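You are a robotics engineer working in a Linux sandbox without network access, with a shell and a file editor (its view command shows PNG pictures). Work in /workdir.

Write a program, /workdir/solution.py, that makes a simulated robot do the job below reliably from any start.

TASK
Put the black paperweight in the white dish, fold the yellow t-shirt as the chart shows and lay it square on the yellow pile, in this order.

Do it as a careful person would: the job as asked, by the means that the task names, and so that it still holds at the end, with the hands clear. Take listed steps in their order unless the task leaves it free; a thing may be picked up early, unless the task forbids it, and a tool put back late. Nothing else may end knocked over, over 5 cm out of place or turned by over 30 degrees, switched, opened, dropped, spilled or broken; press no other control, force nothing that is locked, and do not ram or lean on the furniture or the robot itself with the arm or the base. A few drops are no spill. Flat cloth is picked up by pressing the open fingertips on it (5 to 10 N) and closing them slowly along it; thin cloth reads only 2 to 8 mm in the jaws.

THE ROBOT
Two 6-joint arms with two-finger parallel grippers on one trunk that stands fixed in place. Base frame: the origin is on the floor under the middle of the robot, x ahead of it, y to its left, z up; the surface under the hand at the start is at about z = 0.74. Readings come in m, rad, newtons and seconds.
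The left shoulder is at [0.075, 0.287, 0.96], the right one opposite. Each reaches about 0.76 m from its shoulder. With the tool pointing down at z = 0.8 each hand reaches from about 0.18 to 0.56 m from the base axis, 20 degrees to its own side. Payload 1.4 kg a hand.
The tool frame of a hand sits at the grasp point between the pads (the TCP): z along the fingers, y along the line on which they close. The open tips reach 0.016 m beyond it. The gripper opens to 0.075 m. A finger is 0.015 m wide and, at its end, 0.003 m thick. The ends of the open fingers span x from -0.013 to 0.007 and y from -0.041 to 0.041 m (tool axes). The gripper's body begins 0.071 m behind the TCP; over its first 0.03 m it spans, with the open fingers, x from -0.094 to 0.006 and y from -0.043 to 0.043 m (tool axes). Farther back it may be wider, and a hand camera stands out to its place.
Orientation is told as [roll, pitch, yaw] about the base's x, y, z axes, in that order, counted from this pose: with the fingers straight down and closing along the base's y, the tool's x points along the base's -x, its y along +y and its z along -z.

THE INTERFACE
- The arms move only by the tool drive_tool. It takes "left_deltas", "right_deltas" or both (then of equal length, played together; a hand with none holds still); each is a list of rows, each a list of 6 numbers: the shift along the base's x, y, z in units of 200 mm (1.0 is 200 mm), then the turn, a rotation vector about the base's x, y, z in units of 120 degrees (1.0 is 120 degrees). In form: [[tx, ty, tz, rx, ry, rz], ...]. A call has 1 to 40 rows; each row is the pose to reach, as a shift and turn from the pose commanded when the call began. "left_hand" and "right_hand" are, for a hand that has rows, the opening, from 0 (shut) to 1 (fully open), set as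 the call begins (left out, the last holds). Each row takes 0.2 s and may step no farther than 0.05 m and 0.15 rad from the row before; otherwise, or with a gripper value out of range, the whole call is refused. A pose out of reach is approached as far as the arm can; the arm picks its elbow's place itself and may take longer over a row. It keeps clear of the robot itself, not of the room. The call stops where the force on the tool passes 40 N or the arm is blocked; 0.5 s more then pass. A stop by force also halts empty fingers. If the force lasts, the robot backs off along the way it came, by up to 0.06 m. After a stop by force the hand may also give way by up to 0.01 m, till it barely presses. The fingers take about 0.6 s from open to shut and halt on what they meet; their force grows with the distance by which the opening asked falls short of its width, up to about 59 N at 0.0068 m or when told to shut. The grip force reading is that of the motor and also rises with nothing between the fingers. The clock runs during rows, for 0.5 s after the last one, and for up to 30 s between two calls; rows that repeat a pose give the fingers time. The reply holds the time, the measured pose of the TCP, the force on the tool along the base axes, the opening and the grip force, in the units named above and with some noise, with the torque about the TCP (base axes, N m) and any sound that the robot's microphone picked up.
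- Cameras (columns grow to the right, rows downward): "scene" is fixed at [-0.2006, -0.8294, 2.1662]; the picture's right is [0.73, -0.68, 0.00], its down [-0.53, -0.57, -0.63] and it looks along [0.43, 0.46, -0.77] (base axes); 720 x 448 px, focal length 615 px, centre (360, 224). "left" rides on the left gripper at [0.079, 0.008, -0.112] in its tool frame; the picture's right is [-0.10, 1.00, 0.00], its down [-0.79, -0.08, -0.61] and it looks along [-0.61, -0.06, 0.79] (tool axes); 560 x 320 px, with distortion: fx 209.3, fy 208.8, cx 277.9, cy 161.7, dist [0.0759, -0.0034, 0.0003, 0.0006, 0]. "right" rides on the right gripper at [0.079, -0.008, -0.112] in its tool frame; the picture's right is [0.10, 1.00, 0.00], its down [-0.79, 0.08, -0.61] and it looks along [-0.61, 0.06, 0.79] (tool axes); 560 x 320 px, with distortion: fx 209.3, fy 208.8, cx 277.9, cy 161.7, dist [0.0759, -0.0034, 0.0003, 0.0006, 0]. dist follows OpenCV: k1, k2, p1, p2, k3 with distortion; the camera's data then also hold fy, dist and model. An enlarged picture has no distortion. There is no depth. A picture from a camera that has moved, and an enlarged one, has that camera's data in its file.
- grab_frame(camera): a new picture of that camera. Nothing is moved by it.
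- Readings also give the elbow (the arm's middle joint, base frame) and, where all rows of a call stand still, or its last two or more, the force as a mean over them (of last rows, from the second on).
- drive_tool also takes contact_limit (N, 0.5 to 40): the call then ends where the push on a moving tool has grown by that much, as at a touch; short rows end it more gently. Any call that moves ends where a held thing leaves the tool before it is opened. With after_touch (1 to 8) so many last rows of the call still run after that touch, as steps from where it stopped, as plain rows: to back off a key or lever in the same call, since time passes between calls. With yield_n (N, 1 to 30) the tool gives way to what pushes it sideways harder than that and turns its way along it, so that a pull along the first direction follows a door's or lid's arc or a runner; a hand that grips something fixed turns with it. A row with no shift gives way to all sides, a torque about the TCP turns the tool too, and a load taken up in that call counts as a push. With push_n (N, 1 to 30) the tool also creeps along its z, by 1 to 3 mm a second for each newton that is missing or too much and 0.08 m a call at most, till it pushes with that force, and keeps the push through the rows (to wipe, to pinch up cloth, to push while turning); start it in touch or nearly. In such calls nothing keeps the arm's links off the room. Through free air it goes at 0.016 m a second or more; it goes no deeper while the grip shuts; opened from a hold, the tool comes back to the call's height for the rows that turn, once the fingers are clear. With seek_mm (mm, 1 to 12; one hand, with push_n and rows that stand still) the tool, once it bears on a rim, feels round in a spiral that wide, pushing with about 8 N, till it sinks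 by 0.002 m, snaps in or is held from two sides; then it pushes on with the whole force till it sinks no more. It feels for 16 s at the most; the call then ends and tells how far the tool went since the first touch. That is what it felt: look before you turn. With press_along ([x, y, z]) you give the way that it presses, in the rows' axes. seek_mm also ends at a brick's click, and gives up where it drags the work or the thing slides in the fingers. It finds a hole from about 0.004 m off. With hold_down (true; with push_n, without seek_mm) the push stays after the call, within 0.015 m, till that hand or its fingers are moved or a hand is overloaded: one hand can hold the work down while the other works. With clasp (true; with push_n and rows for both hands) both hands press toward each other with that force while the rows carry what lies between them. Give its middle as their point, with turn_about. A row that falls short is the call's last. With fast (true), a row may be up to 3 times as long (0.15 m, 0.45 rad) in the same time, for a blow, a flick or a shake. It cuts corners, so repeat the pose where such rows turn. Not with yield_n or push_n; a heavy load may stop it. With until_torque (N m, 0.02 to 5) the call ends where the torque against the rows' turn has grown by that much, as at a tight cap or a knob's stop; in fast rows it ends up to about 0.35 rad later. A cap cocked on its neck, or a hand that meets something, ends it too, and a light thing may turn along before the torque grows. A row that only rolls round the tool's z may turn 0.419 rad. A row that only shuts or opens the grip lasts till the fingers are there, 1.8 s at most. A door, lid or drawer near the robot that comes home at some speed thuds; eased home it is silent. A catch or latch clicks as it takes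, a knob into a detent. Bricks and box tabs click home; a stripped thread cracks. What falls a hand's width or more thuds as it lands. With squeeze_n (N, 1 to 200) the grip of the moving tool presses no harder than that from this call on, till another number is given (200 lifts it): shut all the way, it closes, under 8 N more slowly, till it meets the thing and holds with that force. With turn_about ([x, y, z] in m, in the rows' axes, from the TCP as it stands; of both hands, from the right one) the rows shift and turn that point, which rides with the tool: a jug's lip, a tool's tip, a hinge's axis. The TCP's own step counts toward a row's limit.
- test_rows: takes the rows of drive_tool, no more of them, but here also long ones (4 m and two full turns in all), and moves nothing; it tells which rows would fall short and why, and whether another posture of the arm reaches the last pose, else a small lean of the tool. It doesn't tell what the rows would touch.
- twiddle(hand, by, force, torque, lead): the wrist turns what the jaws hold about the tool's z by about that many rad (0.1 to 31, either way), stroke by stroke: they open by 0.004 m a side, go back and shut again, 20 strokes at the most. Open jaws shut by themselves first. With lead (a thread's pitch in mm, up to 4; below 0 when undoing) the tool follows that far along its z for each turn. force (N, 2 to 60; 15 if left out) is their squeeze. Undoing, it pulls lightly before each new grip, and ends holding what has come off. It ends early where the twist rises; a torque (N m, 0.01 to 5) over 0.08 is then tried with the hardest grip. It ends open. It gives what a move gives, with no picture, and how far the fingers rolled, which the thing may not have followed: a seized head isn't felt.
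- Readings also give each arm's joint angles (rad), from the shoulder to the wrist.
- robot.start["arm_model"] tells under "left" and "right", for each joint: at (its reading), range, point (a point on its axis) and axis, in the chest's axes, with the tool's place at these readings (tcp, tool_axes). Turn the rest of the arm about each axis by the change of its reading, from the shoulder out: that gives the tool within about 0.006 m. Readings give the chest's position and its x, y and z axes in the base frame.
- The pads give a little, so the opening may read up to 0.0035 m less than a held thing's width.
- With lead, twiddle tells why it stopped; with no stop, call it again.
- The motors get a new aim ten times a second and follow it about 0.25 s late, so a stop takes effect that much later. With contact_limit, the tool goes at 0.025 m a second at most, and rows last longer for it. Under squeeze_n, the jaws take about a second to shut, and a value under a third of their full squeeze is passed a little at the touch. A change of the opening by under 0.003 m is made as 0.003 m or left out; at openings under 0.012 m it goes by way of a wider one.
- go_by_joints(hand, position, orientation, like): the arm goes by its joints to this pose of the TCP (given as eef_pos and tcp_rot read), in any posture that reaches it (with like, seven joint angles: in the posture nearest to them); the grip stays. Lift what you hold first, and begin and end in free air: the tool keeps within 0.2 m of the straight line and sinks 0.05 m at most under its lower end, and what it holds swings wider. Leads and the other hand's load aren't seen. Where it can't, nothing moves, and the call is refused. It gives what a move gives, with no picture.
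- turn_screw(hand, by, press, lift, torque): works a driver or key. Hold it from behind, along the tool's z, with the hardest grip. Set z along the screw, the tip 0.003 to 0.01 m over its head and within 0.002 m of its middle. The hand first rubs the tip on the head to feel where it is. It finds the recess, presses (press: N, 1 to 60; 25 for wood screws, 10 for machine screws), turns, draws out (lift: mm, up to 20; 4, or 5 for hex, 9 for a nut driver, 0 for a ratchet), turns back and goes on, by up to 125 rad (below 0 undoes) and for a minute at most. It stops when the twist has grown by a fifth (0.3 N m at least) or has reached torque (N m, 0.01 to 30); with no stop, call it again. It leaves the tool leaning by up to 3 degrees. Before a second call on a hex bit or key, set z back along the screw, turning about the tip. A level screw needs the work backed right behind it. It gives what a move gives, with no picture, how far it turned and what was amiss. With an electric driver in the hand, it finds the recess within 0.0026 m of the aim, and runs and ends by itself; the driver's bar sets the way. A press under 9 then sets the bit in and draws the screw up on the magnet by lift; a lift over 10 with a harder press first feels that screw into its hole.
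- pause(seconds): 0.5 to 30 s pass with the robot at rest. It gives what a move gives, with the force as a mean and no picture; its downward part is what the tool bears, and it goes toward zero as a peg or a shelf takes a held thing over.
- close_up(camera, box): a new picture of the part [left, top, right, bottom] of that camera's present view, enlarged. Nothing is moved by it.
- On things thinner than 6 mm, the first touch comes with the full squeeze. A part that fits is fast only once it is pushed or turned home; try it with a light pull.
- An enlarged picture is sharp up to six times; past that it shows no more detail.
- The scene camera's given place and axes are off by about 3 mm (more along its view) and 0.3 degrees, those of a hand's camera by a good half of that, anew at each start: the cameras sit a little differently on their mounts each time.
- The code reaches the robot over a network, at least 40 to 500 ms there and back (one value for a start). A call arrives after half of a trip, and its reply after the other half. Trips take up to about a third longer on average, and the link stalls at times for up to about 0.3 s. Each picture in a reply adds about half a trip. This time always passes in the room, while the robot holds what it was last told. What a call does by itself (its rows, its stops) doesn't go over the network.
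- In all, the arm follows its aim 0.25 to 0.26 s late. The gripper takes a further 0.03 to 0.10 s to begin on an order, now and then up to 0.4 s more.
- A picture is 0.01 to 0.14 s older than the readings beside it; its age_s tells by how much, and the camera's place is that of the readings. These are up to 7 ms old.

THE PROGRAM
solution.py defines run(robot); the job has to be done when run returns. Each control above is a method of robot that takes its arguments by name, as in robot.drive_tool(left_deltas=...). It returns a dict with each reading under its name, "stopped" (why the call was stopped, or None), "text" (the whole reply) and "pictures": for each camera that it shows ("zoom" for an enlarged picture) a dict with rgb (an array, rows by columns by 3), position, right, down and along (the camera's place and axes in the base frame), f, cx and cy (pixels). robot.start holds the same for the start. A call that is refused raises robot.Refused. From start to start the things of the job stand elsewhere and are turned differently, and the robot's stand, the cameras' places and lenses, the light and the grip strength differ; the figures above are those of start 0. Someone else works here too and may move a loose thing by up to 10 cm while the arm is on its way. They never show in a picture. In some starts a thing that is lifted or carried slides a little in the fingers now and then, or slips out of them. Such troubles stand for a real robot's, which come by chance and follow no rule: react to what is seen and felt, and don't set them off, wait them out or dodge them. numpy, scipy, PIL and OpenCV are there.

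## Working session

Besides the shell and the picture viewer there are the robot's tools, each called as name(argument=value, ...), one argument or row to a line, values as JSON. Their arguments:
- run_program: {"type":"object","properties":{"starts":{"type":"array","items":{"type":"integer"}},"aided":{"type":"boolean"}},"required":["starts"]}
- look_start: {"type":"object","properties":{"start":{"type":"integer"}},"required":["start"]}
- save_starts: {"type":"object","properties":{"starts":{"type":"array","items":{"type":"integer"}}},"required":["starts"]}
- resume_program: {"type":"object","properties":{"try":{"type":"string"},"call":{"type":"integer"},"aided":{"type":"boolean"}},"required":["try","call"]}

Start 0 reads:
time: 0.0
left_eef_pos: [0.2587, 0.0816, 0.9961]
left_tcp_rot: [-0.007, 0.002, -0.014]
left_wrist_force: [-0.1, -0.2, 0.4]
left_wrist_torque: [-0.05, 0.04, -0.01]
left_opening: 0.075
left_grip_force: 0.0
left_joint angles: [0.731, 0.208, 0.0, 1.531, 1.4, 1.564, 0.717]
left_elbow: [0.116, 0.2502, 1.2182]
right_eef_pos: [0.337, -0.2022, 0.9504]
right_tcp_rot: [0.01, 0.005, 0.007]
right_wrist_force: [-0.3, 0.3, -0.3]
right_wrist_torque: [0.01, -0.04, 0.01]
right_opening: 0.075
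right_grip_force: 0.1
right_joint angles: [0.291, 0.25, 0.0, 1.662, 1.232, 1.559, 0.284]
right_elbow: [0.1419, -0.2761, 1.2161]
chest position: [0.0001, 0.0002, 0.96]
chest axes: [[1.0, -0.0004, 0.0], [0.0004, 1.0, 0.0], [0.0, 0.0, 1.0]]
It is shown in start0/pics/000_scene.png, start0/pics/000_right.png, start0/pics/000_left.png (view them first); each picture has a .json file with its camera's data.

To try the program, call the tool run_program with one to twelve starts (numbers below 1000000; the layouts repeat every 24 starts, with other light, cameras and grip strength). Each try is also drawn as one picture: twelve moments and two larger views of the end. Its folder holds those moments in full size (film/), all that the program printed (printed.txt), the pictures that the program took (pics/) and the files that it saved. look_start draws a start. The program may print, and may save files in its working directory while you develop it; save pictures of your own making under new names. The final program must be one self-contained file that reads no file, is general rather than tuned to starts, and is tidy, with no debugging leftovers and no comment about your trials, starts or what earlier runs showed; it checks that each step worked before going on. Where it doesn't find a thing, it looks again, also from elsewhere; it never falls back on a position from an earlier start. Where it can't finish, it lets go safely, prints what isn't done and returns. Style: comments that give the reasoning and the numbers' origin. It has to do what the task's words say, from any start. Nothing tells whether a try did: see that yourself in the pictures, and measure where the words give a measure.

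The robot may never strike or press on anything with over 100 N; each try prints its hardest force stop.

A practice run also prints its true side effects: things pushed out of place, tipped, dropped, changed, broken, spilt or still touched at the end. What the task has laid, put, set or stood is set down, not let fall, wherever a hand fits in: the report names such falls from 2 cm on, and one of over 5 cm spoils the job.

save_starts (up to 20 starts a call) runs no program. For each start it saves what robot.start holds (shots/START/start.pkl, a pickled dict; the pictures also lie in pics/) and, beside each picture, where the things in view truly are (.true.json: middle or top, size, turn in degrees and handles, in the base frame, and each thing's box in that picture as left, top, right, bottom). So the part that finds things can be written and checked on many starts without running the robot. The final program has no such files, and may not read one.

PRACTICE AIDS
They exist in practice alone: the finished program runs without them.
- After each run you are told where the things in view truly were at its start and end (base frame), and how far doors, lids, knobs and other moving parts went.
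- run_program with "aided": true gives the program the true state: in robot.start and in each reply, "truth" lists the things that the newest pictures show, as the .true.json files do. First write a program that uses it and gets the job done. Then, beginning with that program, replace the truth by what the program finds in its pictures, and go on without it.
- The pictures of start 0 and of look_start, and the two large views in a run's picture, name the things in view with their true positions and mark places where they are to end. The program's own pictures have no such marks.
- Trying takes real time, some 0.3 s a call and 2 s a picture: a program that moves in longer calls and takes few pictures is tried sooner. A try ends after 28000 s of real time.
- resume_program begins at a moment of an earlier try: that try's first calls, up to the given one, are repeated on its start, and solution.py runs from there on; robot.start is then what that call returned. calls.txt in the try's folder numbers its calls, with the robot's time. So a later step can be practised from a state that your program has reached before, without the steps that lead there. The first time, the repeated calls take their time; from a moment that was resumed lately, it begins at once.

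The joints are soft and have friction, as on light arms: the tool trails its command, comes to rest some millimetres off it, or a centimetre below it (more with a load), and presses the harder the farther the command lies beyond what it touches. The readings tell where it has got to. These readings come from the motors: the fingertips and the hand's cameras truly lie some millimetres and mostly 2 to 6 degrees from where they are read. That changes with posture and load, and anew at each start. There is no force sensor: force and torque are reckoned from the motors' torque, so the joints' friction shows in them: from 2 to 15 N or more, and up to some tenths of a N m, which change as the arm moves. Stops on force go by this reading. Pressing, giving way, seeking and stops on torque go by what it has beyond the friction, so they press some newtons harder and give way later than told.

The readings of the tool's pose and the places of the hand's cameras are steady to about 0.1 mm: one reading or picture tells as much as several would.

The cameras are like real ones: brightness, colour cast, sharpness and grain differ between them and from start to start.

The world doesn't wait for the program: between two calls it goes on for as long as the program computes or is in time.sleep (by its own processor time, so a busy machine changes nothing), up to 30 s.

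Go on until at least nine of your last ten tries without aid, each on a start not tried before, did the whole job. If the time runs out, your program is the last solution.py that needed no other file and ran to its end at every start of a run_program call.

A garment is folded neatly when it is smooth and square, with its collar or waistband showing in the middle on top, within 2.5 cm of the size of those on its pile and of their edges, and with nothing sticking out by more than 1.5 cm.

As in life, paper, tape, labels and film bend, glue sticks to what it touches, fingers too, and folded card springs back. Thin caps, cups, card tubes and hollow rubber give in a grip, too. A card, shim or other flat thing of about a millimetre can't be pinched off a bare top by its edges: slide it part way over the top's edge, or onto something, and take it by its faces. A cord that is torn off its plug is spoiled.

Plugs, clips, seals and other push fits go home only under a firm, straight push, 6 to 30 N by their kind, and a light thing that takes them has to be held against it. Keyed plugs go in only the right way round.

```bash
cd /workdir; ls -laR . | head -50; cat start0/pics/*.json; nproc; python3 -c "import cv2, scipy, numpy; print(cv2.__version__, scipy.__version__, numpy.__version__)"
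```

```text
.:
total 16
drwxr-xr-x  4 agent agent 4096 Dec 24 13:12 .
drwxr-xr-x 22 root  root  4096 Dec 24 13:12 ..
drwxr-xr-x  2 agent agent 4096 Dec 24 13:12 pics
drwxr-xr-x  3 agent agent 4096 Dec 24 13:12 start0

./pics:
total 8
drwxr-xr-x 2 agent agent 4096 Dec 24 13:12 .
drwxr-xr-x 4 agent agent 4096 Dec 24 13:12 ..

./start0:
total 12
drwxr-xr-x 3 agent agent 4096 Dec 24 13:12 .
drwxr-xr-x 4 agent agent 4096 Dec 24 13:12 ..
drwxr-xr-x 2 agent agent 4096 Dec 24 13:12 pics

./start0/pics:
total 940
drwxr-xr-x 2 agent agent   4096 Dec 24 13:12 .
drwxr-xr-x 3 agent agent   4096 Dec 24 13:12 ..
-rw-r--r-- 1 agent agent    277 Jan  1  1970 000_left.json
-rw-r--r-- 1 agent agent 243289 Jan  1  1970 000_left.png
-rw-r--r-- 1 agent agent    276 Jan  1  1970 000_right.json
-rw-r--r-- 1 agent agent 228954 Jan  1  1970 000_right.png
-rw-r--r-- 1 agent agent    200 Jan  1  1970 000_scene.json
-rw-r--r-- 1 agent agent 466262 Jan  1  1970 000_scene.png
{"position": [0.1797, 0.0906, 1.1086], "right": [0.111, 0.9938, -0.0075], "down": [0.7875, -0.0833, 0.6107], "along": [0.6063, -0.0736, -0.7918], "f": 209.3, "cx": 277.9, "cy": 161.7, "fy": 208.8, "dist": [0.0759, -0.0034, 0.0003, 0.0006, 0], "model": "radial", "age_s": 0.105}{"position": [0.2588, -0.2123, 1.0631], "right": [-0.1045, 0.9944, 0.0105], "down": [0.7897, 0.0766, 0.6088], "along": [0.6046, 0.072, -0.7932], "f": 209.3, "cx": 277.9, "cy": 161.7, "fy": 208.8, "dist": [0.0759, -0.0034, 0.0003, 0.0006, 0], "model": "radial", "age_s": 0.093}{"position": [-0.2006, -0.8294, 2.1662], "right": [0.7312, -0.6821, 0.0], "down": [-0.5286, -0.5666, -0.6321], "along": [0.4312, 0.4622, -0.7748], "f": 615.4, "cx": 360.0, "cy": 224.0, "age_s": 0.096}2
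4.12.0 1.16.1 2.3.5
```

View /workdir/start0/pics/000_scene.png

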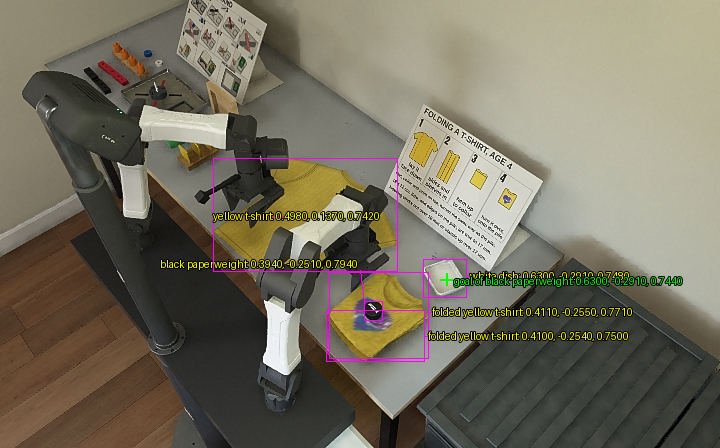

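View /workdir/start0/pics/000_right.png

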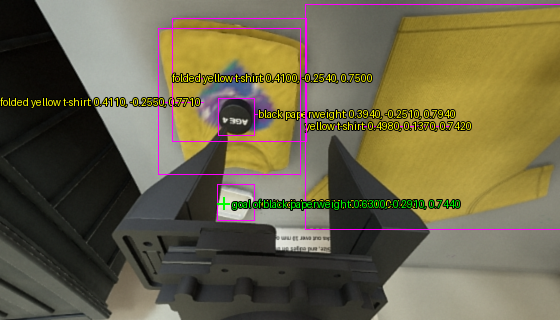

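View /workdir/start0/pics/000_left.png

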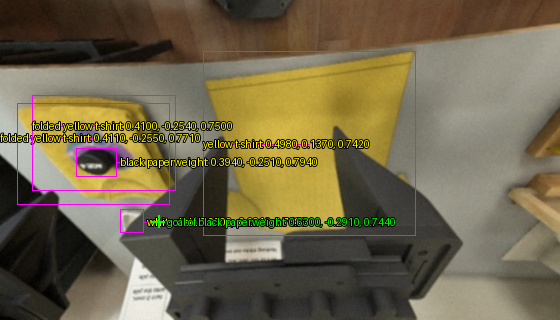

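save_starts(
  starts=[0,1,2,3,4,5,6,7,8,9,10,11],
)

```text
shots/0: start.pkl, pics/000_scene.true.json, pics/000_right.true.json, pics/000_left.true.json
shots/1: start.pkl, pics/000_scene.true.json, pics/000_right.true.json, pics/000_left.true.json
shots/2: start.pkl, pics/000_scene.true.json, pics/000_right.true.json, pics/000_left.true.json
shots/3: start.pkl, pics/000_scene.true.json, pics/000_right.true.json, pics/000_left.true.json
shots/4: start.pkl, pics/000_scene.true.json, pics/000_right.true.json, pics/000_left.true.json
shots/5: start.pkl, pics/000_scene.true.json, pics/000_right.true.json, pics/000_left.true.json
shots/6: start.pkl, pics/000_scene.true.json, pics/000_right.true.json, pics/000_left.true.json
shots/7: start.pkl, pics/000_scene.true.json, pics/000_right.true.json, pics/000_left.true.json
shots/8: start.pkl, pics/000_scene.true.json, pics/000_right.true.json, pics/000_left.true.json
shots/9: start.pkl, pics/000_scene.true.json, pics/000_right.true.json, pics/000_left.true.json
shots/10: start.pkl, pics/000_scene.true.json, pics/000_right.true.json, pics/000_left.true.json
shots/11: start.pkl, pics/000_scene.true.json, pics/000_right.true.json, pics/000_left.true.json
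```

```bash
cd /workdir; cat > solution.py <<'EOF'
import numpy as np, cv2
def run(robot):
    print({k:(v if k!='pictures' else list(v)) for k,v in robot.start.items()})
    r = robot.close_up(camera="scene", box=[380,95,560,265])
    print({k:(v if k!='pictures' else {kk:{a:(b if a!='rgb' else b.shape) for a,b in vv.items()} for kk,vv in v.items()}) for k,v in r.items()})
    r = robot.close_up(camera="scene", box=[400,100,520,175])
    r = robot.close_up(camera="scene", box=[420,150,540,225])
    r = robot.close_up(camera="scene", box=[380,160,520,260])
    r = robot.close_up(camera="scene", box=[310,255,480,370])
    print([m for m in dir(robot)])
EOF
```

```text
(no output)
```

run_program(
  starts=[0],
  aided=true,
)

```text
start 0: the program ran to its end; ended at 2 s after 5 calls; force stops 0; side effects: none; picture: runs/002_start0/film.png
truly, at the start (base frame, m): black paperweight middle [0.394, -0.251, 0.794], turned -94.0 degrees; tee dish top [0.63, -0.291, 0.744], turned -110.0 degrees; yellow t-shirt middle [0.498, 0.137, 0.742], its own corners (two of the hem, then the upper outer ends) [[0.277, -0.042, 0.742], [0.257, 0.29, 0.742], [0.598, 0.396, 0.743], [0.627, -0.108, 0.743]], the middle of its top edge [0.701, 0.149, 0.742], 100% lying open; folded yellow t-shirt middle [0.411, -0.255, 0.771], turned -92.0 degrees; folded yellow t-shirt middle [0.41, -0.254, 0.75], turned -95.0 degrees; white dish middle [0.63, -0.291, 0.748], turned -110.0 degrees
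truly, at the end (base frame, m): black paperweight middle [0.394, -0.251, 0.794], turned -94.0 degrees; tee dish top [0.63, -0.291, 0.744], turned -110.0 degrees; yellow t-shirt middle [0.498, 0.137, 0.742], its own corners (two of the hem, then the upper outer ends) [[0.277, -0.042, 0.742], [0.257, 0.29, 0.742], [0.598, 0.396, 0.743], [0.627, -0.108, 0.743]], the middle of its top edge [0.701, 0.149, 0.742], 100% lying open; folded yellow t-shirt middle [0.411, -0.255, 0.771], turned -92.0 degrees; folded yellow t-shirt middle [0.41, -0.254, 0.75], turned -95.0 degrees; white dish middle [0.63, -0.291, 0.748], turned -110.0 degrees
03491, 3.10669], [-2.05949, 2.05949]], 'point': [[0.06, -0.3, -0.0409], [0.0792, -0.2942, 0.0], [0.0792, -0.2942, 0.0], [0.1417, -0.2755, 0.2558], [0.3821, -0.2035, 0.2304], [0.4198, -0.1922, 0.1563], [0.3818, -0.2032, 0.1211]], 'axis': [[0.0, 0.0, 1.0], [-0.2869, 0.958, 0.0], [0.0, 0.0, 0.0], [-0.2869, 0.958, 0.0], [-0.2869, 0.958, 0.0], [-0.958, -0.2869, 0.0023], [-0.0055, 0.0105, -0.9999]], 'slides': [False, False, False, False, False, False, False], 'tcp': [0.3371, -0.2021, -0.0096], 'tool_axes': [[-1.0, -0.0069, 0.0054], [-0.0069, 0.9999, 0.0106], [-0.0055, 0.0105, -0.9999]]}}}
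{'stopped': None, 'text': '2.64 times; it has an f, cx and cy of its own', '2.64 times; it has an f, cx and cy of its own': '', 'truth': [{'name': 'black paperweight', 'centre': [0.394, -0.251, 0.794], 'size': [0.046, 0.046, 0.024], 'yaw': -94.0, 'tilt': 0, 'foot_top_z': [0.782, 0.806]}, {'name': 'tee dish', 'top': [0.63, -0.291, 0.744], 'size': [0.092, 0.082], 'yaw': -110.0}, {'name': 'yellow t-shirt', 'centre': [0.498, 0.137, 0.742], 'corners': [[0.277, -0.042, 0.742], [0.627, -0.108, 0.743], [0.598, 0.396, 0.743], [0.257, 0.29, 0.742]], 'top_z': 0.748, 'own_corners': [[0.277, -0.042, 0.742], [0.257, 0.29, 0.742], [0.598, 0.396, 0.743], [0.627, -0.108, 0.743]], 'lies_open': 1.0, 'neck': [0.701, 0.149, 0.742]}, {'name': 'folded yellow t-shirt', 'centre': [0.411, -0.255, 0.771], 'size': [0.189, 0.229, 0.021], 'yaw': -92.0, 'tilt': 0, 'foot_top_z': [0.761, 0.782]}, {'name': 'folded yellow t-shirt', 'centre': [0.41, -0.254, 0.75], 'size': [0.189, 0.229, 0.021], 'yaw': -95.0, 'tilt': 0, 'foot_top_z': [0.738, 0.762]}, {'name': 'white dish', 'centre': [0.63, -0.291, 0.748], 'size': [0.1, 0.09, 0.016], 'yaw': -110.0, 'tilt': 0, 'foot_top_z': [0.74, 0.756]}], 'pictures': {'zoom': {'position': array([-0.2006, -0.8294,  2.1662]), 'right': array([ 0.7312, -0.6821,  0.    ]), 'down': array([-0.5286, -0.5666, -0.6321]), 'along': array([ 0.4312,  0.4622, -0.7748]), 'f': 1621.9, 'cx': 70.1, 'cy': 340.0, 'age_s': 0.113, 'rgb': (448, 720, 3)}}}
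['Refused', '__class__', '__delattr__', '__dict__', '__dir__', '__doc__', '__eq__', '__firstlineno__', '__format__', '__ge__', '__getattr__', '__getattribute__', '__getstate__', '__gt__', '__hash__', '__init__', '__init_subclass__', '__le__', '__lt__', '__module__', '__ne__', '__new__', '__reduce__', '__reduce_ex__', '__repr__', '__setattr__', '__sizeof__', '__static_attributes__', '__str__', '__subclasshook__', '__weakref__', '_answer', '_n', 'start']
```

```bash
cd /workdir; ls -R runs | head -50; cat runs/002_start0/printed.txt | head -c 6000; cat runs/002_start0/calls.txt
```

```text
runs:
002_start0

runs/002_start0:
calls.txt
film
film.png
pics
printed.txt
solution.py

runs/002_start0/film:
00_0s.png
01_0s.png
02_0s.png
03_0s.png
04_0s.png
05_0s.png
06_2s.png
07_2s.png
08_2s.png
09_2s.png
10_2s.png
11_2s.png

runs/002_start0/pics:
000_left.json
000_left.png
000_right.json
000_right.png
000_scene.json
000_scene.png
001_zoom.json
001_zoom.png
002_zoom.json
002_zoom.png
003_zoom.json
003_zoom.png
004_zoom.json
004_zoom.png
005_zoom.json
005_zoom.png
{'stopped': None, 'text': 'time: 0.0\nleft_eef_pos: [0.2587, 0.0816, 0.9961]\nleft_tcp_rot: [-0.007, 0.002, -0.014]\nleft_wrist_force: [-0.1, -0.2, 0.4]\nleft_wrist_torque: [-0.05, 0.04, -0.01]\nleft_opening: 0.075\nleft_grip_force: 0.0\nleft_joint angles: [0.731, 0.208, 0.0, 1.531, 1.4, 1.564, 0.717]\nleft_elbow: [0.116, 0.2502, 1.2182]\nright_eef_pos: [0.337, -0.2022, 0.9504]\nright_tcp_rot: [0.01, 0.005, 0.007]\nright_wrist_force: [-0.3, 0.3, -0.3]\nright_wrist_torque: [0.01, -0.04, 0.01]\nright_opening: 0.075\nright_grip_force: 0.1\nright_joint angles: [0.291, 0.25, 0.0, 1.662, 1.232, 1.559, 0.284]\nright_elbow: [0.1419, -0.2761, 1.2161]\nchest position: [0.0001, 0.0002, 0.96]\nchest axes: [[1.0, -0.0004, 0.0], [0.0004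, 1.0, 0.0], [0.0, 0.0, 1.0]]', 'time': 0.0, 'left_eef_pos': [0.2587, 0.0816, 0.9961], 'left_tcp_rot': [-0.007, 0.002, -0.014], 'left_wrist_force': [-0.1, -0.2, 0.4], 'left_wrist_torque': [-0.05, 0.04, -0.01], 'left_opening': 0.075, 'left_grip_force': 0.0, 'left_joint angles': [0.731, 0.208, 0.0, 1.531, 1.4, 1.564, 0.717], 'left_elbow': [0.116, 0.2502, 1.2182], 'right_eef_pos': [0.337, -0.2022, 0.9504], 'right_tcp_rot': [0.01, 0.005, 0.007], 'right_wrist_force': [-0.3, 0.3, -0.3], 'right_wrist_torque': [0.01, -0.04, 0.01], 'right_opening': 0.075, 'right_grip_force': 0.1, 'right_joint angles': [0.291, 0.25, 0.0, 1.662, 1.232, 1.559, 0.284], 'right_elbow': [0.1419, -0.2761, 1.2161], 'chest position': [0.0001, 0.0002, 0.96], 'chest axes': [[1.0, -0.0004, 0.0], [0.0004, 1.0, 0.0], [0.0, 0.0, 1.0]], 'truth': [{'name': 'black paperweight', 'centre': [0.394, -0.251, 0.794], 'size': [0.046, 0.046, 0.024], 'yaw': -94.0, 'tilt': 0, 'foot_top_z': [0.782, 0.806]}, {'name': 'tee dish', 'top': [0.63, -0.291, 0.744], 'size': [0.092, 0.082], 'yaw': -110.0}, {'name': 'yellow t-shirt', 'centre': [0.498, 0.137, 0.742], 'corners': [[0.277, -0.042, 0.742], [0.627, -0.108, 0.743], [0.598, 0.396, 0.743], [0.257, 0.29, 0.742]], 'top_z': 0.748, 'own_corners': [[0.277, -0.042, 0.742], [0.257, 0.29, 0.742], [0.598, 0.396, 0.743], [0.627, -0.108, 0.743]], 'lies_open': 1.0, 'neck': [0.701, 0.149, 0.742]}, {'name': 'folded yellow t-shirt', 'centre': [0.411, -0.255, 0.771], 'size': [0.189, 0.229, 0.021], 'yaw': -92.0, 'tilt': 0, 'foot_top_z': [0.761, 0.782]}, {'name': 'folded yellow t-shirt', 'centre': [0.41, -0.254, 0.75], 'size': [0.189, 0.229, 0.021], 'yaw': -95.0, 'tilt': 0, 'foot_top_z': [0.738, 0.762]}, {'name': 'white dish', 'centre': [0.63, -0.291, 0.748], 'size': [0.1, 0.09, 0.016], 'yaw': -110.0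, 'tilt': 0, 'foot_top_z': [0.74, 0.756]}], 'pictures': ['scene', 'right', 'left'], 'arm_model': {'left': {'at': [0.73042, 0.20787, 0.0, 1.53135, 1.39975, 1.56382, 0.71716], 'range': [[-2.58309, 3.01942], [-1.53589, 2.05949], [0.0, 0.0], [0.03491, 3.05433], [-1.53589, 1.53589], [0.03491, 3.10669], [-2.05949, 2.05949]], 'point': [[0.06, 0.3, -0.0409], [0.0749, 0.2866, 0.0], [0.0749, 0.2866, 0.0], [0.1155, 0.2503, 0.2583], [0.3029, 0.0824, 0.2764], [0.3325, 0.0559, 0.2025], [0.3029, 0.082, 0.1671]], 'axis': [[0.0, 0.0, -1.0], [0.6672, 0.7448, 0.0], [0.0, 0.0, 0.0], [0.6672, 0.7448, 0.0], [0.6672, 0.7448, 0.0], [0.7448, -0.6672, 0.0026], [0.0027, 0.0069, 1.0]], 'slides': [False, False, False, False, False, False, False], 'tcp': [0.2586, 0.0817, 0.0362], 'tool_axes': [[-0.9999, 0.0134, 0.0026], [0.0134, 0.9999, -0.0069], [-0.0027, -0.0069, -1.0]]}, 'right': {'at': [0.29095, 0.24993, 0.0, 1.66173, 1.2322, 1.5591, 0.28414], 'range': [[-2.58309, 3.01942], [-1.53589, 2.05949], [0.0, 0.0], [0.03491, 3.05433], [-1.53589, 1.53589], [0.03491, 3.10669], [-2.05949, 2.05949]], 'point': [[0.06, -0.3, -0.0409], [0.0792, -0.2942, 0.0], [0.0792, -0.2942, 0.0], [0.1417, -0.2755, 0.2558], [0.3821, -0.2035, 0.2304], [0.4198, -0.1922, 0.1563], [0.3818, -0.2032, 0.1211]], 'axis': [[0.0, 0.0, 1.0], [-0.2869, 0.958, 0.0], [0.0, 0.0, 0.0], [-0.2869, 0.958, 0.0], [-0.2869, 0.958, 0.0], [-0.958, -0.2869, 0.0023], [-0.0055, 0.0105, -0.9999]], 'slides': [False, False, False, False, False, False, False], 'tcp': [0.3371, -0.2021, -0.0096], 'tool_axes': [[-1.0, -0.0069, 0.0054], [-0.0069, 0.9999, 0.0106], [-0.0055, 0.0105, -0.9999]]}}}
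{'stopped': None, 'text': '2.64 times; it has an f, cx and cy of its own', '2.64 times; it has an f, cx and cy of its own': '', 'truth': [{'name': 'black paperweight', 'centre': [0.394, -0.251, 0.794], 'size': [0.046, 0.046, 0.024], 'yaw': -94.0, 'tilt': 0, 'foot_top_z': [0.782, 0.806]}, {'name': 'tee dish', 'top': [0.63, -0.291, 0.744], 'size': [0.092, 0.082], 'yaw': -110.0}, {'name': 'yellow t-shirt', 'centre': [0.498, 0.137, 0.742], 'corners': [[0.277, -0.042, 0.742], [0.627, -0.108, 0.743], [0.598, 0.396, 0.743], [0.257, 0.29, 0.742]], 'top_z': 0.748, 'own_corners': [[0.277, -0.042, 0.742], [0.257, 0.29, 0.742], [0.598, 0.396, 0.743], [0.627, -0.108, 0.743]], 'lies_open': 1.0, 'neck': [0.701, 0.149, 0.742]}, {'name': 'folded yellow t-shirt', 'centre': [0.411, -0.255, 0.771], 'size': [0.189, 0.229, 0.021], 'yaw': -92.0, 'tilt': 0, 'foot_top_z': [0.761, 0.782]}, {'name': 'folded yellow t-shirt', 'centre': [0.41, -0.254, 0.75], 'size': [0.189, 0.229, 0.021], 'yaw': -95.0, 'tilt': 0, 'foot_top_z': [0.738, 0.762]}, {'name': 'white dish', 'centre': [0.63, -0.291, 0.748], 'size': [0.1, 0.09, 0.016], 'yaw': -110.0, 'tilt': 0, 'foot_top_z': [0.74, 0.756]}], 'pictures': {'zoom': {'position': array([-0.2006, -0.8294,  2.1662]), 'right': array([ 0.7312, -0.6821,  0.    ]), 'down': array([-0.5286, -0.5666, -0.6321]), 'along': array([ 0.4312,  0.4622, -0.7748]), 'f': 1621.9, 'cx': 70.1, 'cy': 340.0, 'age_s': 0.113, 'rgb': (448, 720, 3)}}}
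['Refused', '__class__', '__delattr__', '__dict__', '__dir__', '__doc__', '__eq__', '__firstlineno__', '__format__', '__ge__', '__getattr__', '__getattribute__', '__getstate__', '__gt__', '__hash__', '__init__', '__init_subclass__', '__le__', '__lt__', '__module__', '__ne__', '__new__', '__reduce__', '__reduce_ex__', '__repr__', '__setattr__', '__sizeof__', '__static_attributes1 0.1 s close_up
2 0.5 s close_up
3 0.8 s close_up
4 1.2 s close_up
5 1.5 s close_up
```

save_starts(
  starts=[24,25,26,27,28,29,30,31,32,33,34,35],
)

```text
shots/24: start.pkl, pics/000_scene.true.json, pics/000_right.true.json, pics/000_left.true.json
shots/25: start.pkl, pics/000_scene.true.json, pics/000_right.true.json, pics/000_left.true.json
shots/26: start.pkl, pics/000_scene.true.json, pics/000_right.true.json, pics/000_left.true.json
shots/27: start.pkl, pics/000_scene.true.json, pics/000_right.true.json, pics/000_left.true.json
shots/28: start.pkl, pics/000_scene.true.json, pics/000_right.true.json, pics/000_left.true.json
shots/29: start.pkl, pics/000_scene.true.json, pics/000_right.true.json, pics/000_left.true.json
shots/30: start.pkl, pics/000_scene.true.json, pics/000_right.true.json, pics/000_left.true.json
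shots/31: start.pkl, pics/000_scene.true.json, pics/000_right.true.json, pics/000_left.true.json
shots/32: start.pkl, pics/000_scene.true.json, pics/000_right.true.json, pics/000_left.true.json
shots/33: start.pkl, pics/000_scene.true.json, pics/000_right.true.json, pics/000_left.true.json
shots/34: start.pkl, pics/000_scene.true.json, pics/000_right.true.json, pics/000_left.true.json
shots/35: start.pkl, pics/000_scene.true.json, pics/000_right.true.json, pics/000_left.true.json
```

View /workdir/runs/002_start0/pics/001_zoom.png

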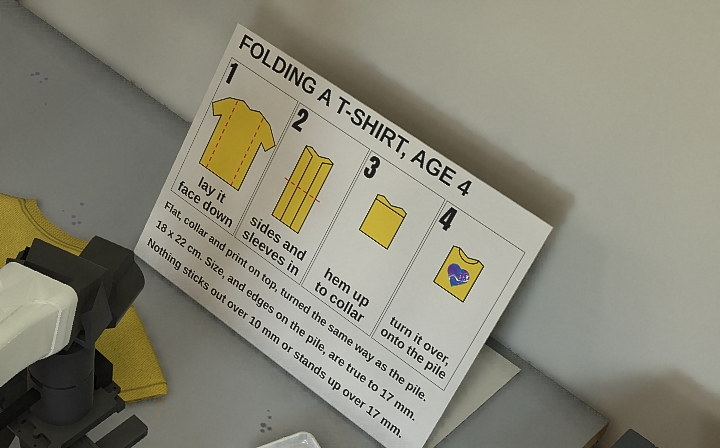

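View /workdir/runs/002_start0/pics/004_zoom.png

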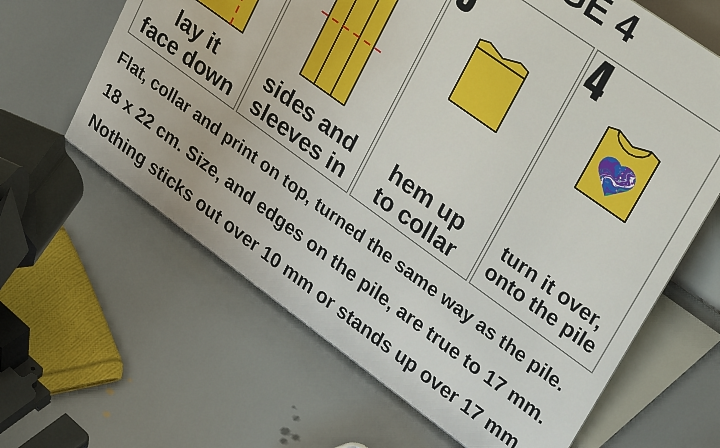

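View /workdir/runs/002_start0/pics/005_zoom.png

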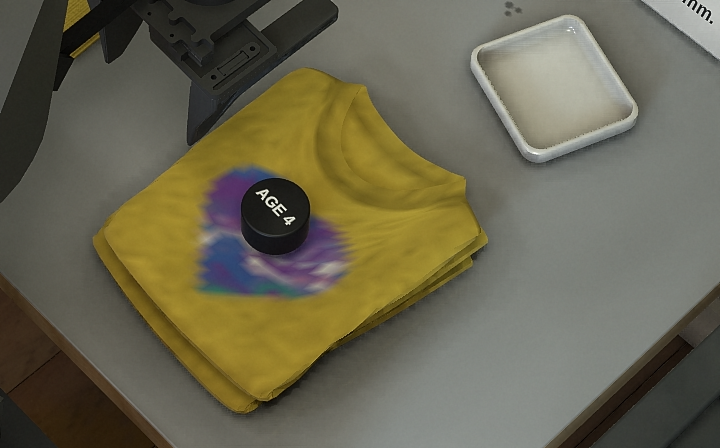

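View /workdir/runs/002_start0/film.png

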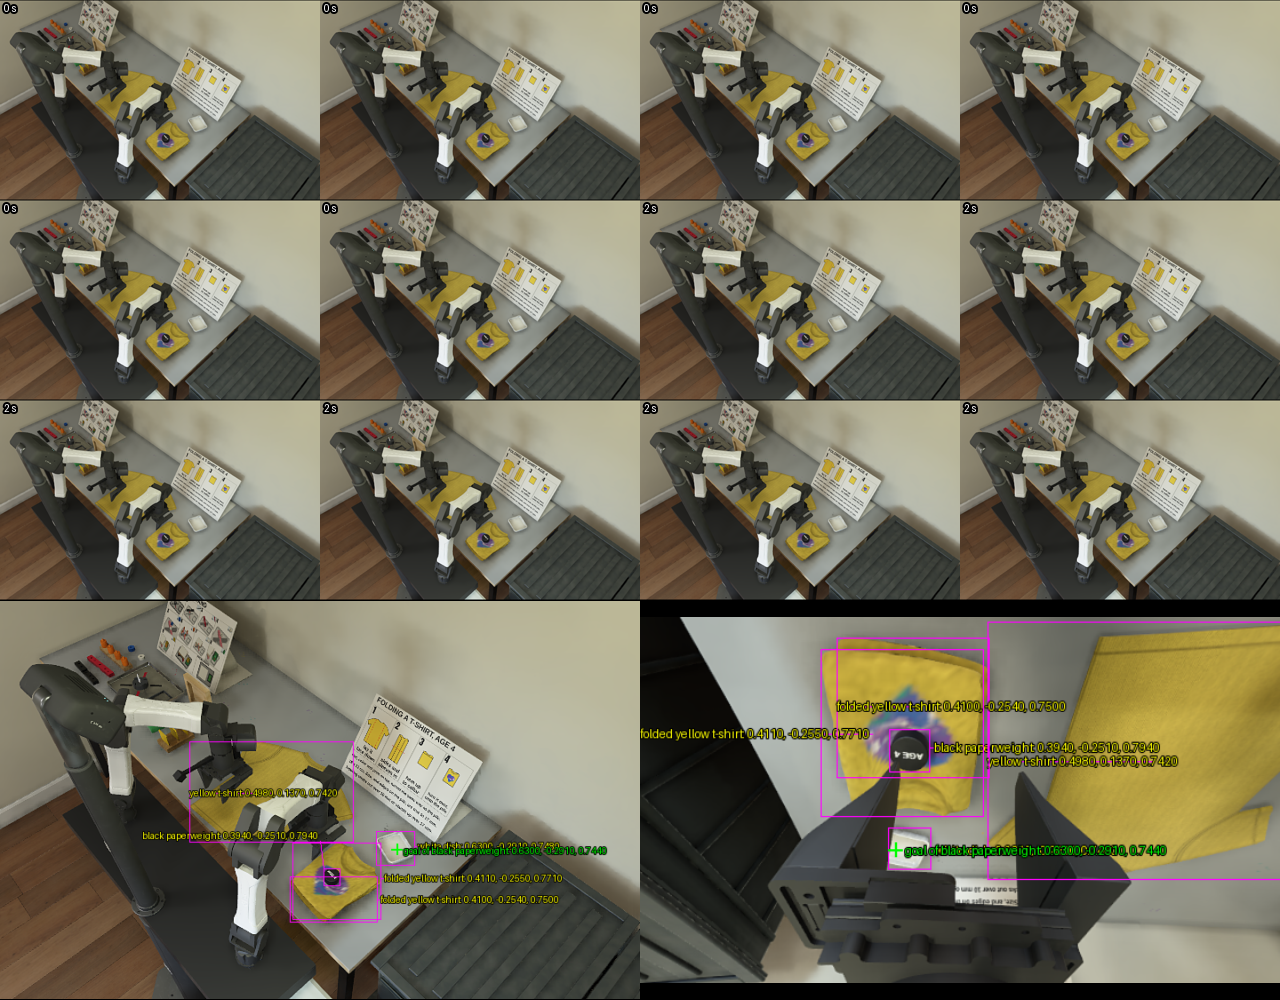

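```bash
cd /workdir; cat > /tmp/ov.py <<'EOF'
import json, cv2, numpy as np, pickle
S=list(range(12))+list(range(24,36))
for s in S:
    t=json.load(open(f'shots/{s}/pics/000_scene.true.json'))
    st=pickle.load(open(f'shots/{s}/start.pkl','rb'))
    print('---',s, st['left_eef_pos'], st['right_eef_pos'], st['chest position'], st['pictures']['scene']['position'], st['pictures']['scene']['f'])
    for o in (t if isinstance(t,list) else t.get('things',t)):
        print('   ',{k:v for k,v in o.items() if k in('name','centre','size','yaw','own_corners','neck','foot_top_z')})
for k,grp in enumerate([S[:6],S[6:12],S[12:18],S[18:]]):
    ims=[cv2.imread(f'shots/{s}/pics/000_scene.png') for s in grp]
    cv2.imwrite(f'/tmp/ov{k}.png',np.vstack([np.hstack(ims[i:i+2]) for i in (0,2,4)]))
EOF
python3 /tmp/ov.py | head -100
```

```text
--- 0 [0.2587, 0.0816, 0.9961] [0.337, -0.2022, 0.9504] [0.0001, 0.0002, 0.96] [-0.2006 -0.8294  2.1662] 615.4
    {'name': 'black paperweight', 'centre': [0.394, -0.251, 0.794], 'size': [0.046, 0.046, 0.024], 'yaw': -94.0, 'foot_top_z': [0.782, 0.806]}
    {'name': 'tee dish', 'size': [0.092, 0.082], 'yaw': -110.0}
    {'name': 'yellow t-shirt', 'centre': [0.498, 0.137, 0.742], 'own_corners': [[0.277, -0.042, 0.742], [0.257, 0.29, 0.742], [0.598, 0.396, 0.743], [0.627, -0.108, 0.743]], 'neck': [0.701, 0.149, 0.742]}
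    {'name': 'folded yellow t-shirt', 'centre': [0.411, -0.255, 0.771], 'size': [0.189, 0.229, 0.021], 'yaw': -92.0, 'foot_top_z': [0.761, 0.782]}
    {'name': 'folded yellow t-shirt', 'centre': [0.41, -0.254, 0.75], 'size': [0.189, 0.229, 0.021], 'yaw': -95.0, 'foot_top_z': [0.738, 0.762]}
    {'name': 'white dish', 'centre': [0.63, -0.291, 0.748], 'size': [0.1, 0.09, 0.016], 'yaw': -110.0, 'foot_top_z': [0.74, 0.756]}
--- 1 [0.2614, 0.0783, 1.0159] [0.282, -0.1772, 0.9941] [-0.0, 0.0001, 0.9599] [-0.2748 -0.9628  1.5156] 615.4
    {'name': 'black paperweight', 'centre': [0.3, -0.251, 0.794], 'size': [0.046, 0.046, 0.024], 'yaw': -91.0, 'foot_top_z': [0.782, 0.806]}
    {'name': 'tee dish', 'size': [0.092, 0.082], 'yaw': -72.0}
    {'name': 'yellow t-shirt', 'centre': [0.426, 0.14, 0.742], 'own_corners': [[0.195, -0.027, 0.742], [0.195, 0.306, 0.742], [0.541, 0.392, 0.743], [0.541, -0.113, 0.743]], 'neck': [0.629, 0.14, 0.742]}
    {'name': 'folded yellow t-shirt', 'centre': [0.318, -0.255, 0.771], 'size': [0.189, 0.229, 0.021], 'yaw': -90.0, 'foot_top_z': [0.761, 0.782]}
    {'name': 'folded yellow t-shirt', 'centre': [0.316, -0.252, 0.75], 'size': [0.189, 0.229, 0.021], 'yaw': -92.0, 'foot_top_z': [0.738, 0.762]}
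    {'name': 'white dish', 'centre': [0.535, -0.192, 0.748], 'size': [0.1, 0.09, 0.016], 'yaw': -72.0, 'foot_top_z': [0.74, 0.756]}
--- 2 [0.3142, 0.1183, 0.9505] [0.2445, -0.4854, 0.9875] [-0.0, 0.0, 0.9599] [-0.0503  0.4812  1.8325] 615.4
    {'name': 'black paperweight', 'centre': [0.296, -0.272, 0.794], 'size': [0.046, 0.046, 0.024], 'yaw': -87.0, 'foot_top_z': [0.782, 0.806]}
    {'name': 'tee dish', 'size': [0.092, 0.082], 'yaw': -103.0}
    {'name': 'yellow t-shirt', 'centre': [0.41, 0.156, 0.742], 'own_corners': [[0.175, -0.005, 0.742], [0.183, 0.328, 0.742], [0.531, 0.405, 0.743], [0.519, -0.099, 0.743]], 'neck': [0.613, 0.151, 0.742]}
    {'name': 'folded yellow t-shirt', 'centre': [0.314, -0.274, 0.771], 'size': [0.189, 0.229, 0.021], 'yaw': -86.0, 'foot_top_z': [0.761, 0.782]}
    {'name': 'tote lid', 'centre': [0.445, -0.725, 0.886], 'size': [0.578, 0.398, 0.012], 'yaw': 180.0, 'foot_top_z': [0.88, 0.892]}
    {'name': 'folded yellow t-shirt', 'centre': [0.315, -0.269, 0.75], 'size': [0.189, 0.229, 0.021], 'yaw': -89.0, 'foot_top_z': [0.738, 0.762]}
    {'name': 'storage tote', 'centre': [0.445, -0.725, 0.737], 'size': [0.584, 0.391, 0.285], 'yaw': 180.0, 'foot_top_z': [0.595, 0.88]}
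    {'name': 'white dish', 'centre': [0.536, -0.19, 0.748], 'size': [0.1, 0.09, 0.016], 'yaw': -103.0, 'foot_top_z': [0.74, 0.756]}
--- 3 [0.3184, 0.0899, 0.9517] [0.3799, -0.2136, 0.9508] [-0.0, 0.0, 0.96] [-0.0203 -0.7496  1.331 ] 615.4
    {'name': 'black paperweight', 'centre': [0.343, -0.277, 0.794], 'size': [0.046, 0.046, 0.024], 'yaw': -95.0, 'foot_top_z': [0.782, 0.806]}
    {'name': 'tee dish', 'size': [0.092, 0.082], 'yaw': -86.0}
    {'name': 'yellow t-shirt', 'centre': [0.441, 0.171, 0.742], 'own_corners': [[0.206, 0.01, 0.742], [0.214, 0.342, 0.742], [0.562, 0.42, 0.743], [0.55, -0.084, 0.743]], 'neck': [0.644, 0.166, 0.742]}
    {'name': 'folded yellow t-shirt', 'centre': [0.36, -0.282, 0.771], 'size': [0.189, 0.229, 0.021], 'yaw': -94.0, 'foot_top_z': [0.761, 0.782]}
    {'name': 'folded yellow t-shirt', 'centre': [0.359, -0.282, 0.75], 'size': [0.189, 0.229, 0.021], 'yaw': -96.0, 'foot_top_z': [0.738, 0.762]}
    {'name': 'white dish', 'centre': [0.623, -0.18, 0.748], 'size': [0.1, 0.09, 0.016], 'yaw': -86.0, 'foot_top_z': [0.74, 0.756]}
    {'name': 'folding chart', 'centre': [0.8, -0.22, 0.873], 'size': [0.42, 0.193, 0.265], 'yaw': -90.0, 'foot_top_z': [0.74, 1.005]}
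--- 4 [0.2674, 0.0558, 0.952] [0.3273, -0.2192, 0.9503] [0.0001, -0.0003, 0.9601] [-0.1176 -0.6574  1.4038] 615.4
    {'name': 'black paperweight', 'centre': [0.335, -0.295, 0.794], 'size': [0.046, 0.046, 0.024], 'yaw': -90.0, 'foot_top_z': [0.782, 0.806]}
    {'name': 'tee dish', 'size': [0.092, 0.082], 'yaw': -71.0}
    {'name': 'yellow t-shirt', 'centre': [0.447, 0.089, 0.742], 'own_corners': [[0.217, -0.08, 0.742], [0.214, 0.253, 0.742], [0.56, 0.342, 0.743], [0.564, -0.163, 0.743]], 'neck': [0.65, 0.091, 0.742]}
    {'name': 'folded yellow t-shirt', 'centre': [0.353, -0.298, 0.771], 'size': [0.189, 0.229, 0.021], 'yaw': -89.0, 'foot_top_z': [0.761, 0.782]}
    {'name': 'folded yellow t-shirt', 'centre': [0.352, -0.295, 0.75], 'size': [0.189, 0.229, 0.021], 'yaw': -91.0, 'foot_top_z': [0.738, 0.762]}
    {'name': 'white dish', 'centre': [0.564, -0.333, 0.748], 'size': [0.1, 0.09, 0.016], 'yaw': -71.0, 'foot_top_z': [0.74, 0.756]}
    {'name': 'folding chart', 'centre': [0.762, -0.267, 0.873], 'size': [0.42, 0.193, 0.265], 'yaw': -91.0, 'foot_top_z': [0.74, 1.005]}
--- 5 [0.3117, 0.1059, 0.9539] [0.2903, -0.1645, 1.0234] [-0.0001, 0.0, 0.9599] [ 0.3541 -0.7782  1.4242] 603.3
    {'name': 'black paperweight', 'centre': [0.389, -0.257, 0.794], 'size': [0.046, 0.046, 0.024], 'yaw': -89.0, 'foot_top_z': [0.782, 0.806]}
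    {'name': 'tee dish', 'size': [0.092, 0.082], 'yaw': -100.0}
    {'name': 'yellow t-shirt', 'centre': [0.512, 0.146, 0.742], 'own_corners': [[0.28, -0.02, 0.742], [0.281, 0.313, 0.742], [0.628, 0.398, 0.743], [0.626, -0.107, 0.743]], 'neck': [0.715, 0.145, 0.742]}
    {'name': 'folded yellow t-shirt', 'centre': [0.407, -0.259, 0.771], 'size': [0.189, 0.229, 0.021], 'yaw': -88.0, 'foot_top_z': [0.761, 0.782]}
    {'name': 'folded yellow t-shirt', 'centre': [0.405, -0.255, 0.75], 'size': [0.189, 0.229, 0.021], 'yaw': -90.0, 'foot_top_z': [0.738, 0.762]}
--- 6 [0.3153, 0.1001, 0.9513] [0.354, -0.1704, 0.9508] [-0.0001, 0.0003, 0.9601] [0.2387 0.5489 1.4778] 612.9
    {'name': 'black paperweight', 'centre': [0.339, -0.265, 0.794], 'size': [0.046, 0.046, 0.024], 'yaw': -93.0, 'foot_top_z': [0.782, 0.806]}
    {'name': 'tee dish', 'size': [0.092, 0.082], 'yaw': -75.0}
    {'name': 'yellow t-shirt', 'centre': [0.451, 0.155, 0.742], 'own_corners': [[0.226, -0.019, 0.742], [0.214, 0.313, 0.742], [0.557, 0.411, 0.743], [0.575, -0.093, 0.743]], 'neck': [0.654, 0.162, 0.742]}
    {'name': 'folded yellow t-shirt', 'centre': [0.357, -0.269, 0.771], 'size': [0.189, 0.229, 0.021], 'yaw': -92.0, 'foot_top_z': [0.761, 0.782]}
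    {'name': 'folded yellow t-shirt', 'centre': [0.355, -0.268, 0.75], 'size': [0.189, 0.229, 0.021], 'yaw': -94.0, 'foot_top_z': [0.738, 0.762]}
    {'name': 'white dish', 'centre': [0.595, -0.228, 0.748], 'size': [0.1, 0.09, 0.016], 'yaw': -75.0, 'foot_top_z': [0.74, 0.756]}
--- 7 [0.2734, 0.0007, 0.9534] [0.2974, -0.2587, 1.0271] [-0.0, -0.0, 0.9599] [-0.15    0.6579  2.1702] 615.4
    {'name': 'black paperweight', 'centre': [0.301, -0.292, 0.794], 'size': [0.046, 0.046, 0.024], 'yaw': -91.0, 'foot_top_z': [0.782, 0.806]}
    {'name': 'tee dish', 'size': [0.092, 0.082], 'yaw': -77.0}
    {'name': 'yellow t-shirt', 'centre': [0.406, 0.029, 0.742], 'own_corners': [[0.179, -0.143, 0.742], [0.17, 0.189, 0.742], [0.514, 0.284, 0.743], [0.527, -0.22, 0.743]], 'neck': [0.609, 0.034, 0.742]}
    {'name': 'folded yellow t-shirt', 'centre': [0.319, -0.296, 0.771], 'size': [0.189, 0.229, 0.021], 'yaw': -90.0, 'foot_top_z': [0.761, 0.782]}
    {'name': 'folded yellow t-shirt', 'centre': [0.317, -0.293, 0.75], 'size': [0.189, 0.229, 0.021], 'yaw': -93.0, 'foot_top_z': [0.738, 0.762]}
    {'name': 'white dish', 'centre': [0.532, -0.391, 0.748], 'size': [0.1, 0.09, 0.016], 'yaw': -77.0, 'foot_top_z': [0.74, 0.756]}
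--- 8 [0.3123, 0.1115, 0.9511] [0.3334, -0.2089, 0.9842] [0.0, -0.0001, 0.9599] [0.1799 0.3901 1.5643] 609.3
    {'name': 'black paperweight', 'centre': [0.397, -0.286, 0.794], 'size': [0.046, 0.046, 0.024], 'yaw': -86.0, 'foot_top_z': [0.782, 0.806]}
    {'name': 'tee dish', 'size': [0.092, 0.082], 'yaw': -68.0}
    {'name': 'yellow t-shirt', 'centre': [0.498, 0.121, 0.742], 'own_corners': [[0.262, -0.039, 0.742], [0.271, 0.294, 0.742], [0.62, 0.37, 0.743], [0.606, -0.135, 0.743]], 'neck': [0.701, 0.115, 0.742]}
    {'name': 'folded yellow t-shirt', 'centre': [0.415, -0.287, 0.771], 'size': [0.189, 0.229, 0.021], 'yaw': -84.0, 'foot_top_z': [0.761, 0.782]}
    {'name': 'folded yellow t-shirt', 'centre': [0.416, -0.281, 0.75], 'size': [0.189, 0.229, 0.021], 'yaw': -87.0, 'foot_top_z': [0.738, 0.762]}
    {'name': 'white dish', 'centre': [0.638, -0.271, 0.748], 'size': [0.1, 0.09, 0.016], 'yaw': -68.0, 'foot_top_z': [0.74, 0.756]}
--- 9 [0.3258, 0.0809, 0.9504] [0.3051, -0.25, 1.0031] [-0.0001, 0.0001, 0.9598] [0.2871 0.5816 1.4173] 592.8
    {'name': 'black paperweight', 'centre': [0.338, -0.316, 0.794], 'size': [0.046, 0.046, 0.024], 'yaw': -94.0, 'foot_top_z': [0.782, 0.806]}
    {'name': 'tee dish', 'size': [0.092, 0.082], 'yaw': -91.0}
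    {'name': 'yellow t-shirt', 'centre': [0.476, 0.14, 0.742], 'own_corners': [[0.245, -0.027, 0.742], [0.245, 0.306, 0.742], [0.591, 0.392, 0.743], [0.591, -0.113, 0.743]], 'neck': [0.679, 0.14, 0.742]}
    {'name': 'folded yellow t-shirt', 'centre': [0.355, -0.321, 0.771], 'size': [0.189, 0.229, 0.021], 'yaw': -93.0, 'foot_top_z': [0.761, 0.782]}
    {'name': 'folded yellow t-shirt', 'centre': [0.354, -0.32, 0.75], 'size': [0.189, 0.229, 0.021], 'yaw': -95.0, 'foot_top_z': [0.738, 0.762]}
    {'name': 'white dish', 'centre': [0.555, -0.308, 0.748], 'size': [0.1, 0.09, 0.016], 'yaw': -91.0, 'foot_top_z': [0.74, 0.756]}
--- 10 [0.2686, 0.0323, 0.9515] [0.3617, -0.2964, 0.9506] [-0.0, -0.0, 0.9601] [-0.1672 -0.9436  1.6317] 615.4
    {'name': 'black paperweight', 'centre': [0.354, -0.293, 0.794], 'size': [0.046, 0.046, 0.024], 'yaw': -90.0, 'foot_top_z': [0.782, 0.806]}
    {'name': 'tee dish', 'size': [0.092, 0.082], 'yaw': -77.0}
    {'name': 'yellow t-shirt', 'centre': [0.445, 0.088, 0.742], 'own_corners': [[0.221, -0.088, 0.742], [0.207, 0.245, 0.742], [0.549, 0.345, 0.743], [0.57, -0.159, 0.743]], 'neck': [0.648, 0.097, 0.742]}
    {'name': 'folded yellow t-shirt', 'centre': [0.372, -0.295, 0.771], 'size': [0.189, 0.229, 0.021], 'yaw': -88.0, 'foot_top_z': [0.761, 0.782]}
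    {'name': 'folded yellow t-shirt', 'centre': [0.37, -0.292, 0.75], 'size': [0.189, 0.229, 0.021], 'yaw': -91.0, 'foot_top_z': [0.738, 0.762]}
    {'name': 'white dish', 'centre': [0.611, -0.333, 0.748], 'size': [0.1, 0.09, 0.016], 'yaw': -77.0, 'foot_top_z': [0.74, 0.756]}
    {'name': 'folding chart', 'centre': [0.782, -0.25, 0.873], 'size': [0.42, 0.193, 0.265], 'yaw': -89.0, 'foot_top_z': [0.74, 1.005]}
--- 11 [0.2684, 0.054, 0.9513] [0.3275, -0.2193, 0.9504] [-0.0, 0.0001, 0.9601] [-0.1476  0.8542  2.111 ] 615.4
    {'name': 'black paperweight', 'centre': [0.298, -0.295, 0.794], 'size': [0.046, 0.046, 0.024], 'yaw': -91.0, 'foot_top_z': [0.782, 0.806]}
    {'name': 'tee dish', 'size': [0.092, 0.082], 'yaw': -86.0}
    {'name': 'yellow t-shirt', 'centre': [0.426, 0.14, 0.742], 'own_corners': [[0.195, -0.027, 0.742], [0.195, 0.306, 0.742], [0.541, 0.392, 0.743], [0.541, -0.113, 0.743]], 'neck': [0.629, 0.14, 0.742]}
    {'name': 'folded yellow t-shirt', 'centre': [0.316, -0.298, 0.771], 'size': [0.189, 0.229, 0.021], 'yaw': -90.0, 'foot_top_z': [0.761, 0.782]}
    {'name': 'folded yellow t-shirt', 'centre': [0.314, -0.296, 0.75], 'size': [0.189, 0.229, 0.021], 'yaw': -92.0, 'foot_top_z': [0.738, 0.762]}
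    {'name': 'white dish', 'centre': [0.537, -0.248, 0.748], 'size': [0.1, 0.09, 0.016], 'yaw': -86.0, 'foot_top_z': [0.74, 0.756]}
    {'name': 'folding chart', 'centre': [0.744, -0.171, 0.873], 'size': [0.42, 0.193, 0.265], 'yaw': -90.0, 'foot_top_z': [0.74, 1.005]}
--- 24 [0.2623, 0.0644, 1.0058] [0.287, -0.1685, 0.9898] [0.0, 0.0, 0.9599] [ 0.2253 -0.723   1.4266] 571.3
    {'name': 'black paperweight', 'centre': [0.394, -0.251, 0.794], 'size': [0.046, 0.046, 0.024], 'yaw': -94.0, 'foot_top_z': [0.782, 0.806]}
    {'name': 'tee dish', 'size': [0.092, 0.082], 'yaw': -110.0}
    {'name': 'yellow t-shirt', 'centre': [0.498, 0.137, 0.742], 'own_corners': [[0.277, -0.042, 0.742], [0.257, 0.29, 0.742], [0.598, 0.396, 0.743], [0.627, -0.108, 0.743]], 'neck': [0.701, 0.149, 0.742]}
    {'name': 'folded yellow t-shirt', 'centre': [0.411, -0.255, 0.771], 'size': [0.189, 0.229, 0.021], 'yaw': -92.0, 'foot_top_z': [0.761, 0.782]}
    {'name': 'folded yellow t-shirt', 'centre': [0.41, -0.254, 0.75], 'size': [0.189, 0.229, 0.021], 'yaw': -95.0, 'foot_top_z': [0.738, 0.762]}
    {'name': 'white dish', 'centre': [0.63, -0.291, 0.748], 'size': [0.1, 0.09, 0.016], 'yaw': -110.0, 'foot_top_z': [0.74, 0.756]}
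--- 25 [0.3157, 0.0999, 0.9518] [0.2805, -0.1799, 1.0151] [0.0, -0.0, 0.96] [-0.2173  0.6797  2.1996] 615.4
    {'name': 'black paperweight', 'centre': [0.3, -0.251, 0.794], 'size': [0.046, 0.046, 0.024], 'yaw': -91.0, 'foot_top_z': [0.782, 0.806]}
    {'name': 'tee dish', 'size': [0.092, 0.082], 'yaw': -72.0}
    {'name': 'yellow t-shirt', 'centre': [0.426, 0.14, 0.742], 'own_corners': [[0.195, -0.027, 0.742], [0.195, 0.306, 0.742], [0.541, 0.392, 0.743], [0.541, -0.113, 0.743]], 'neck': [0.629, 0.14, 0.742]}
```

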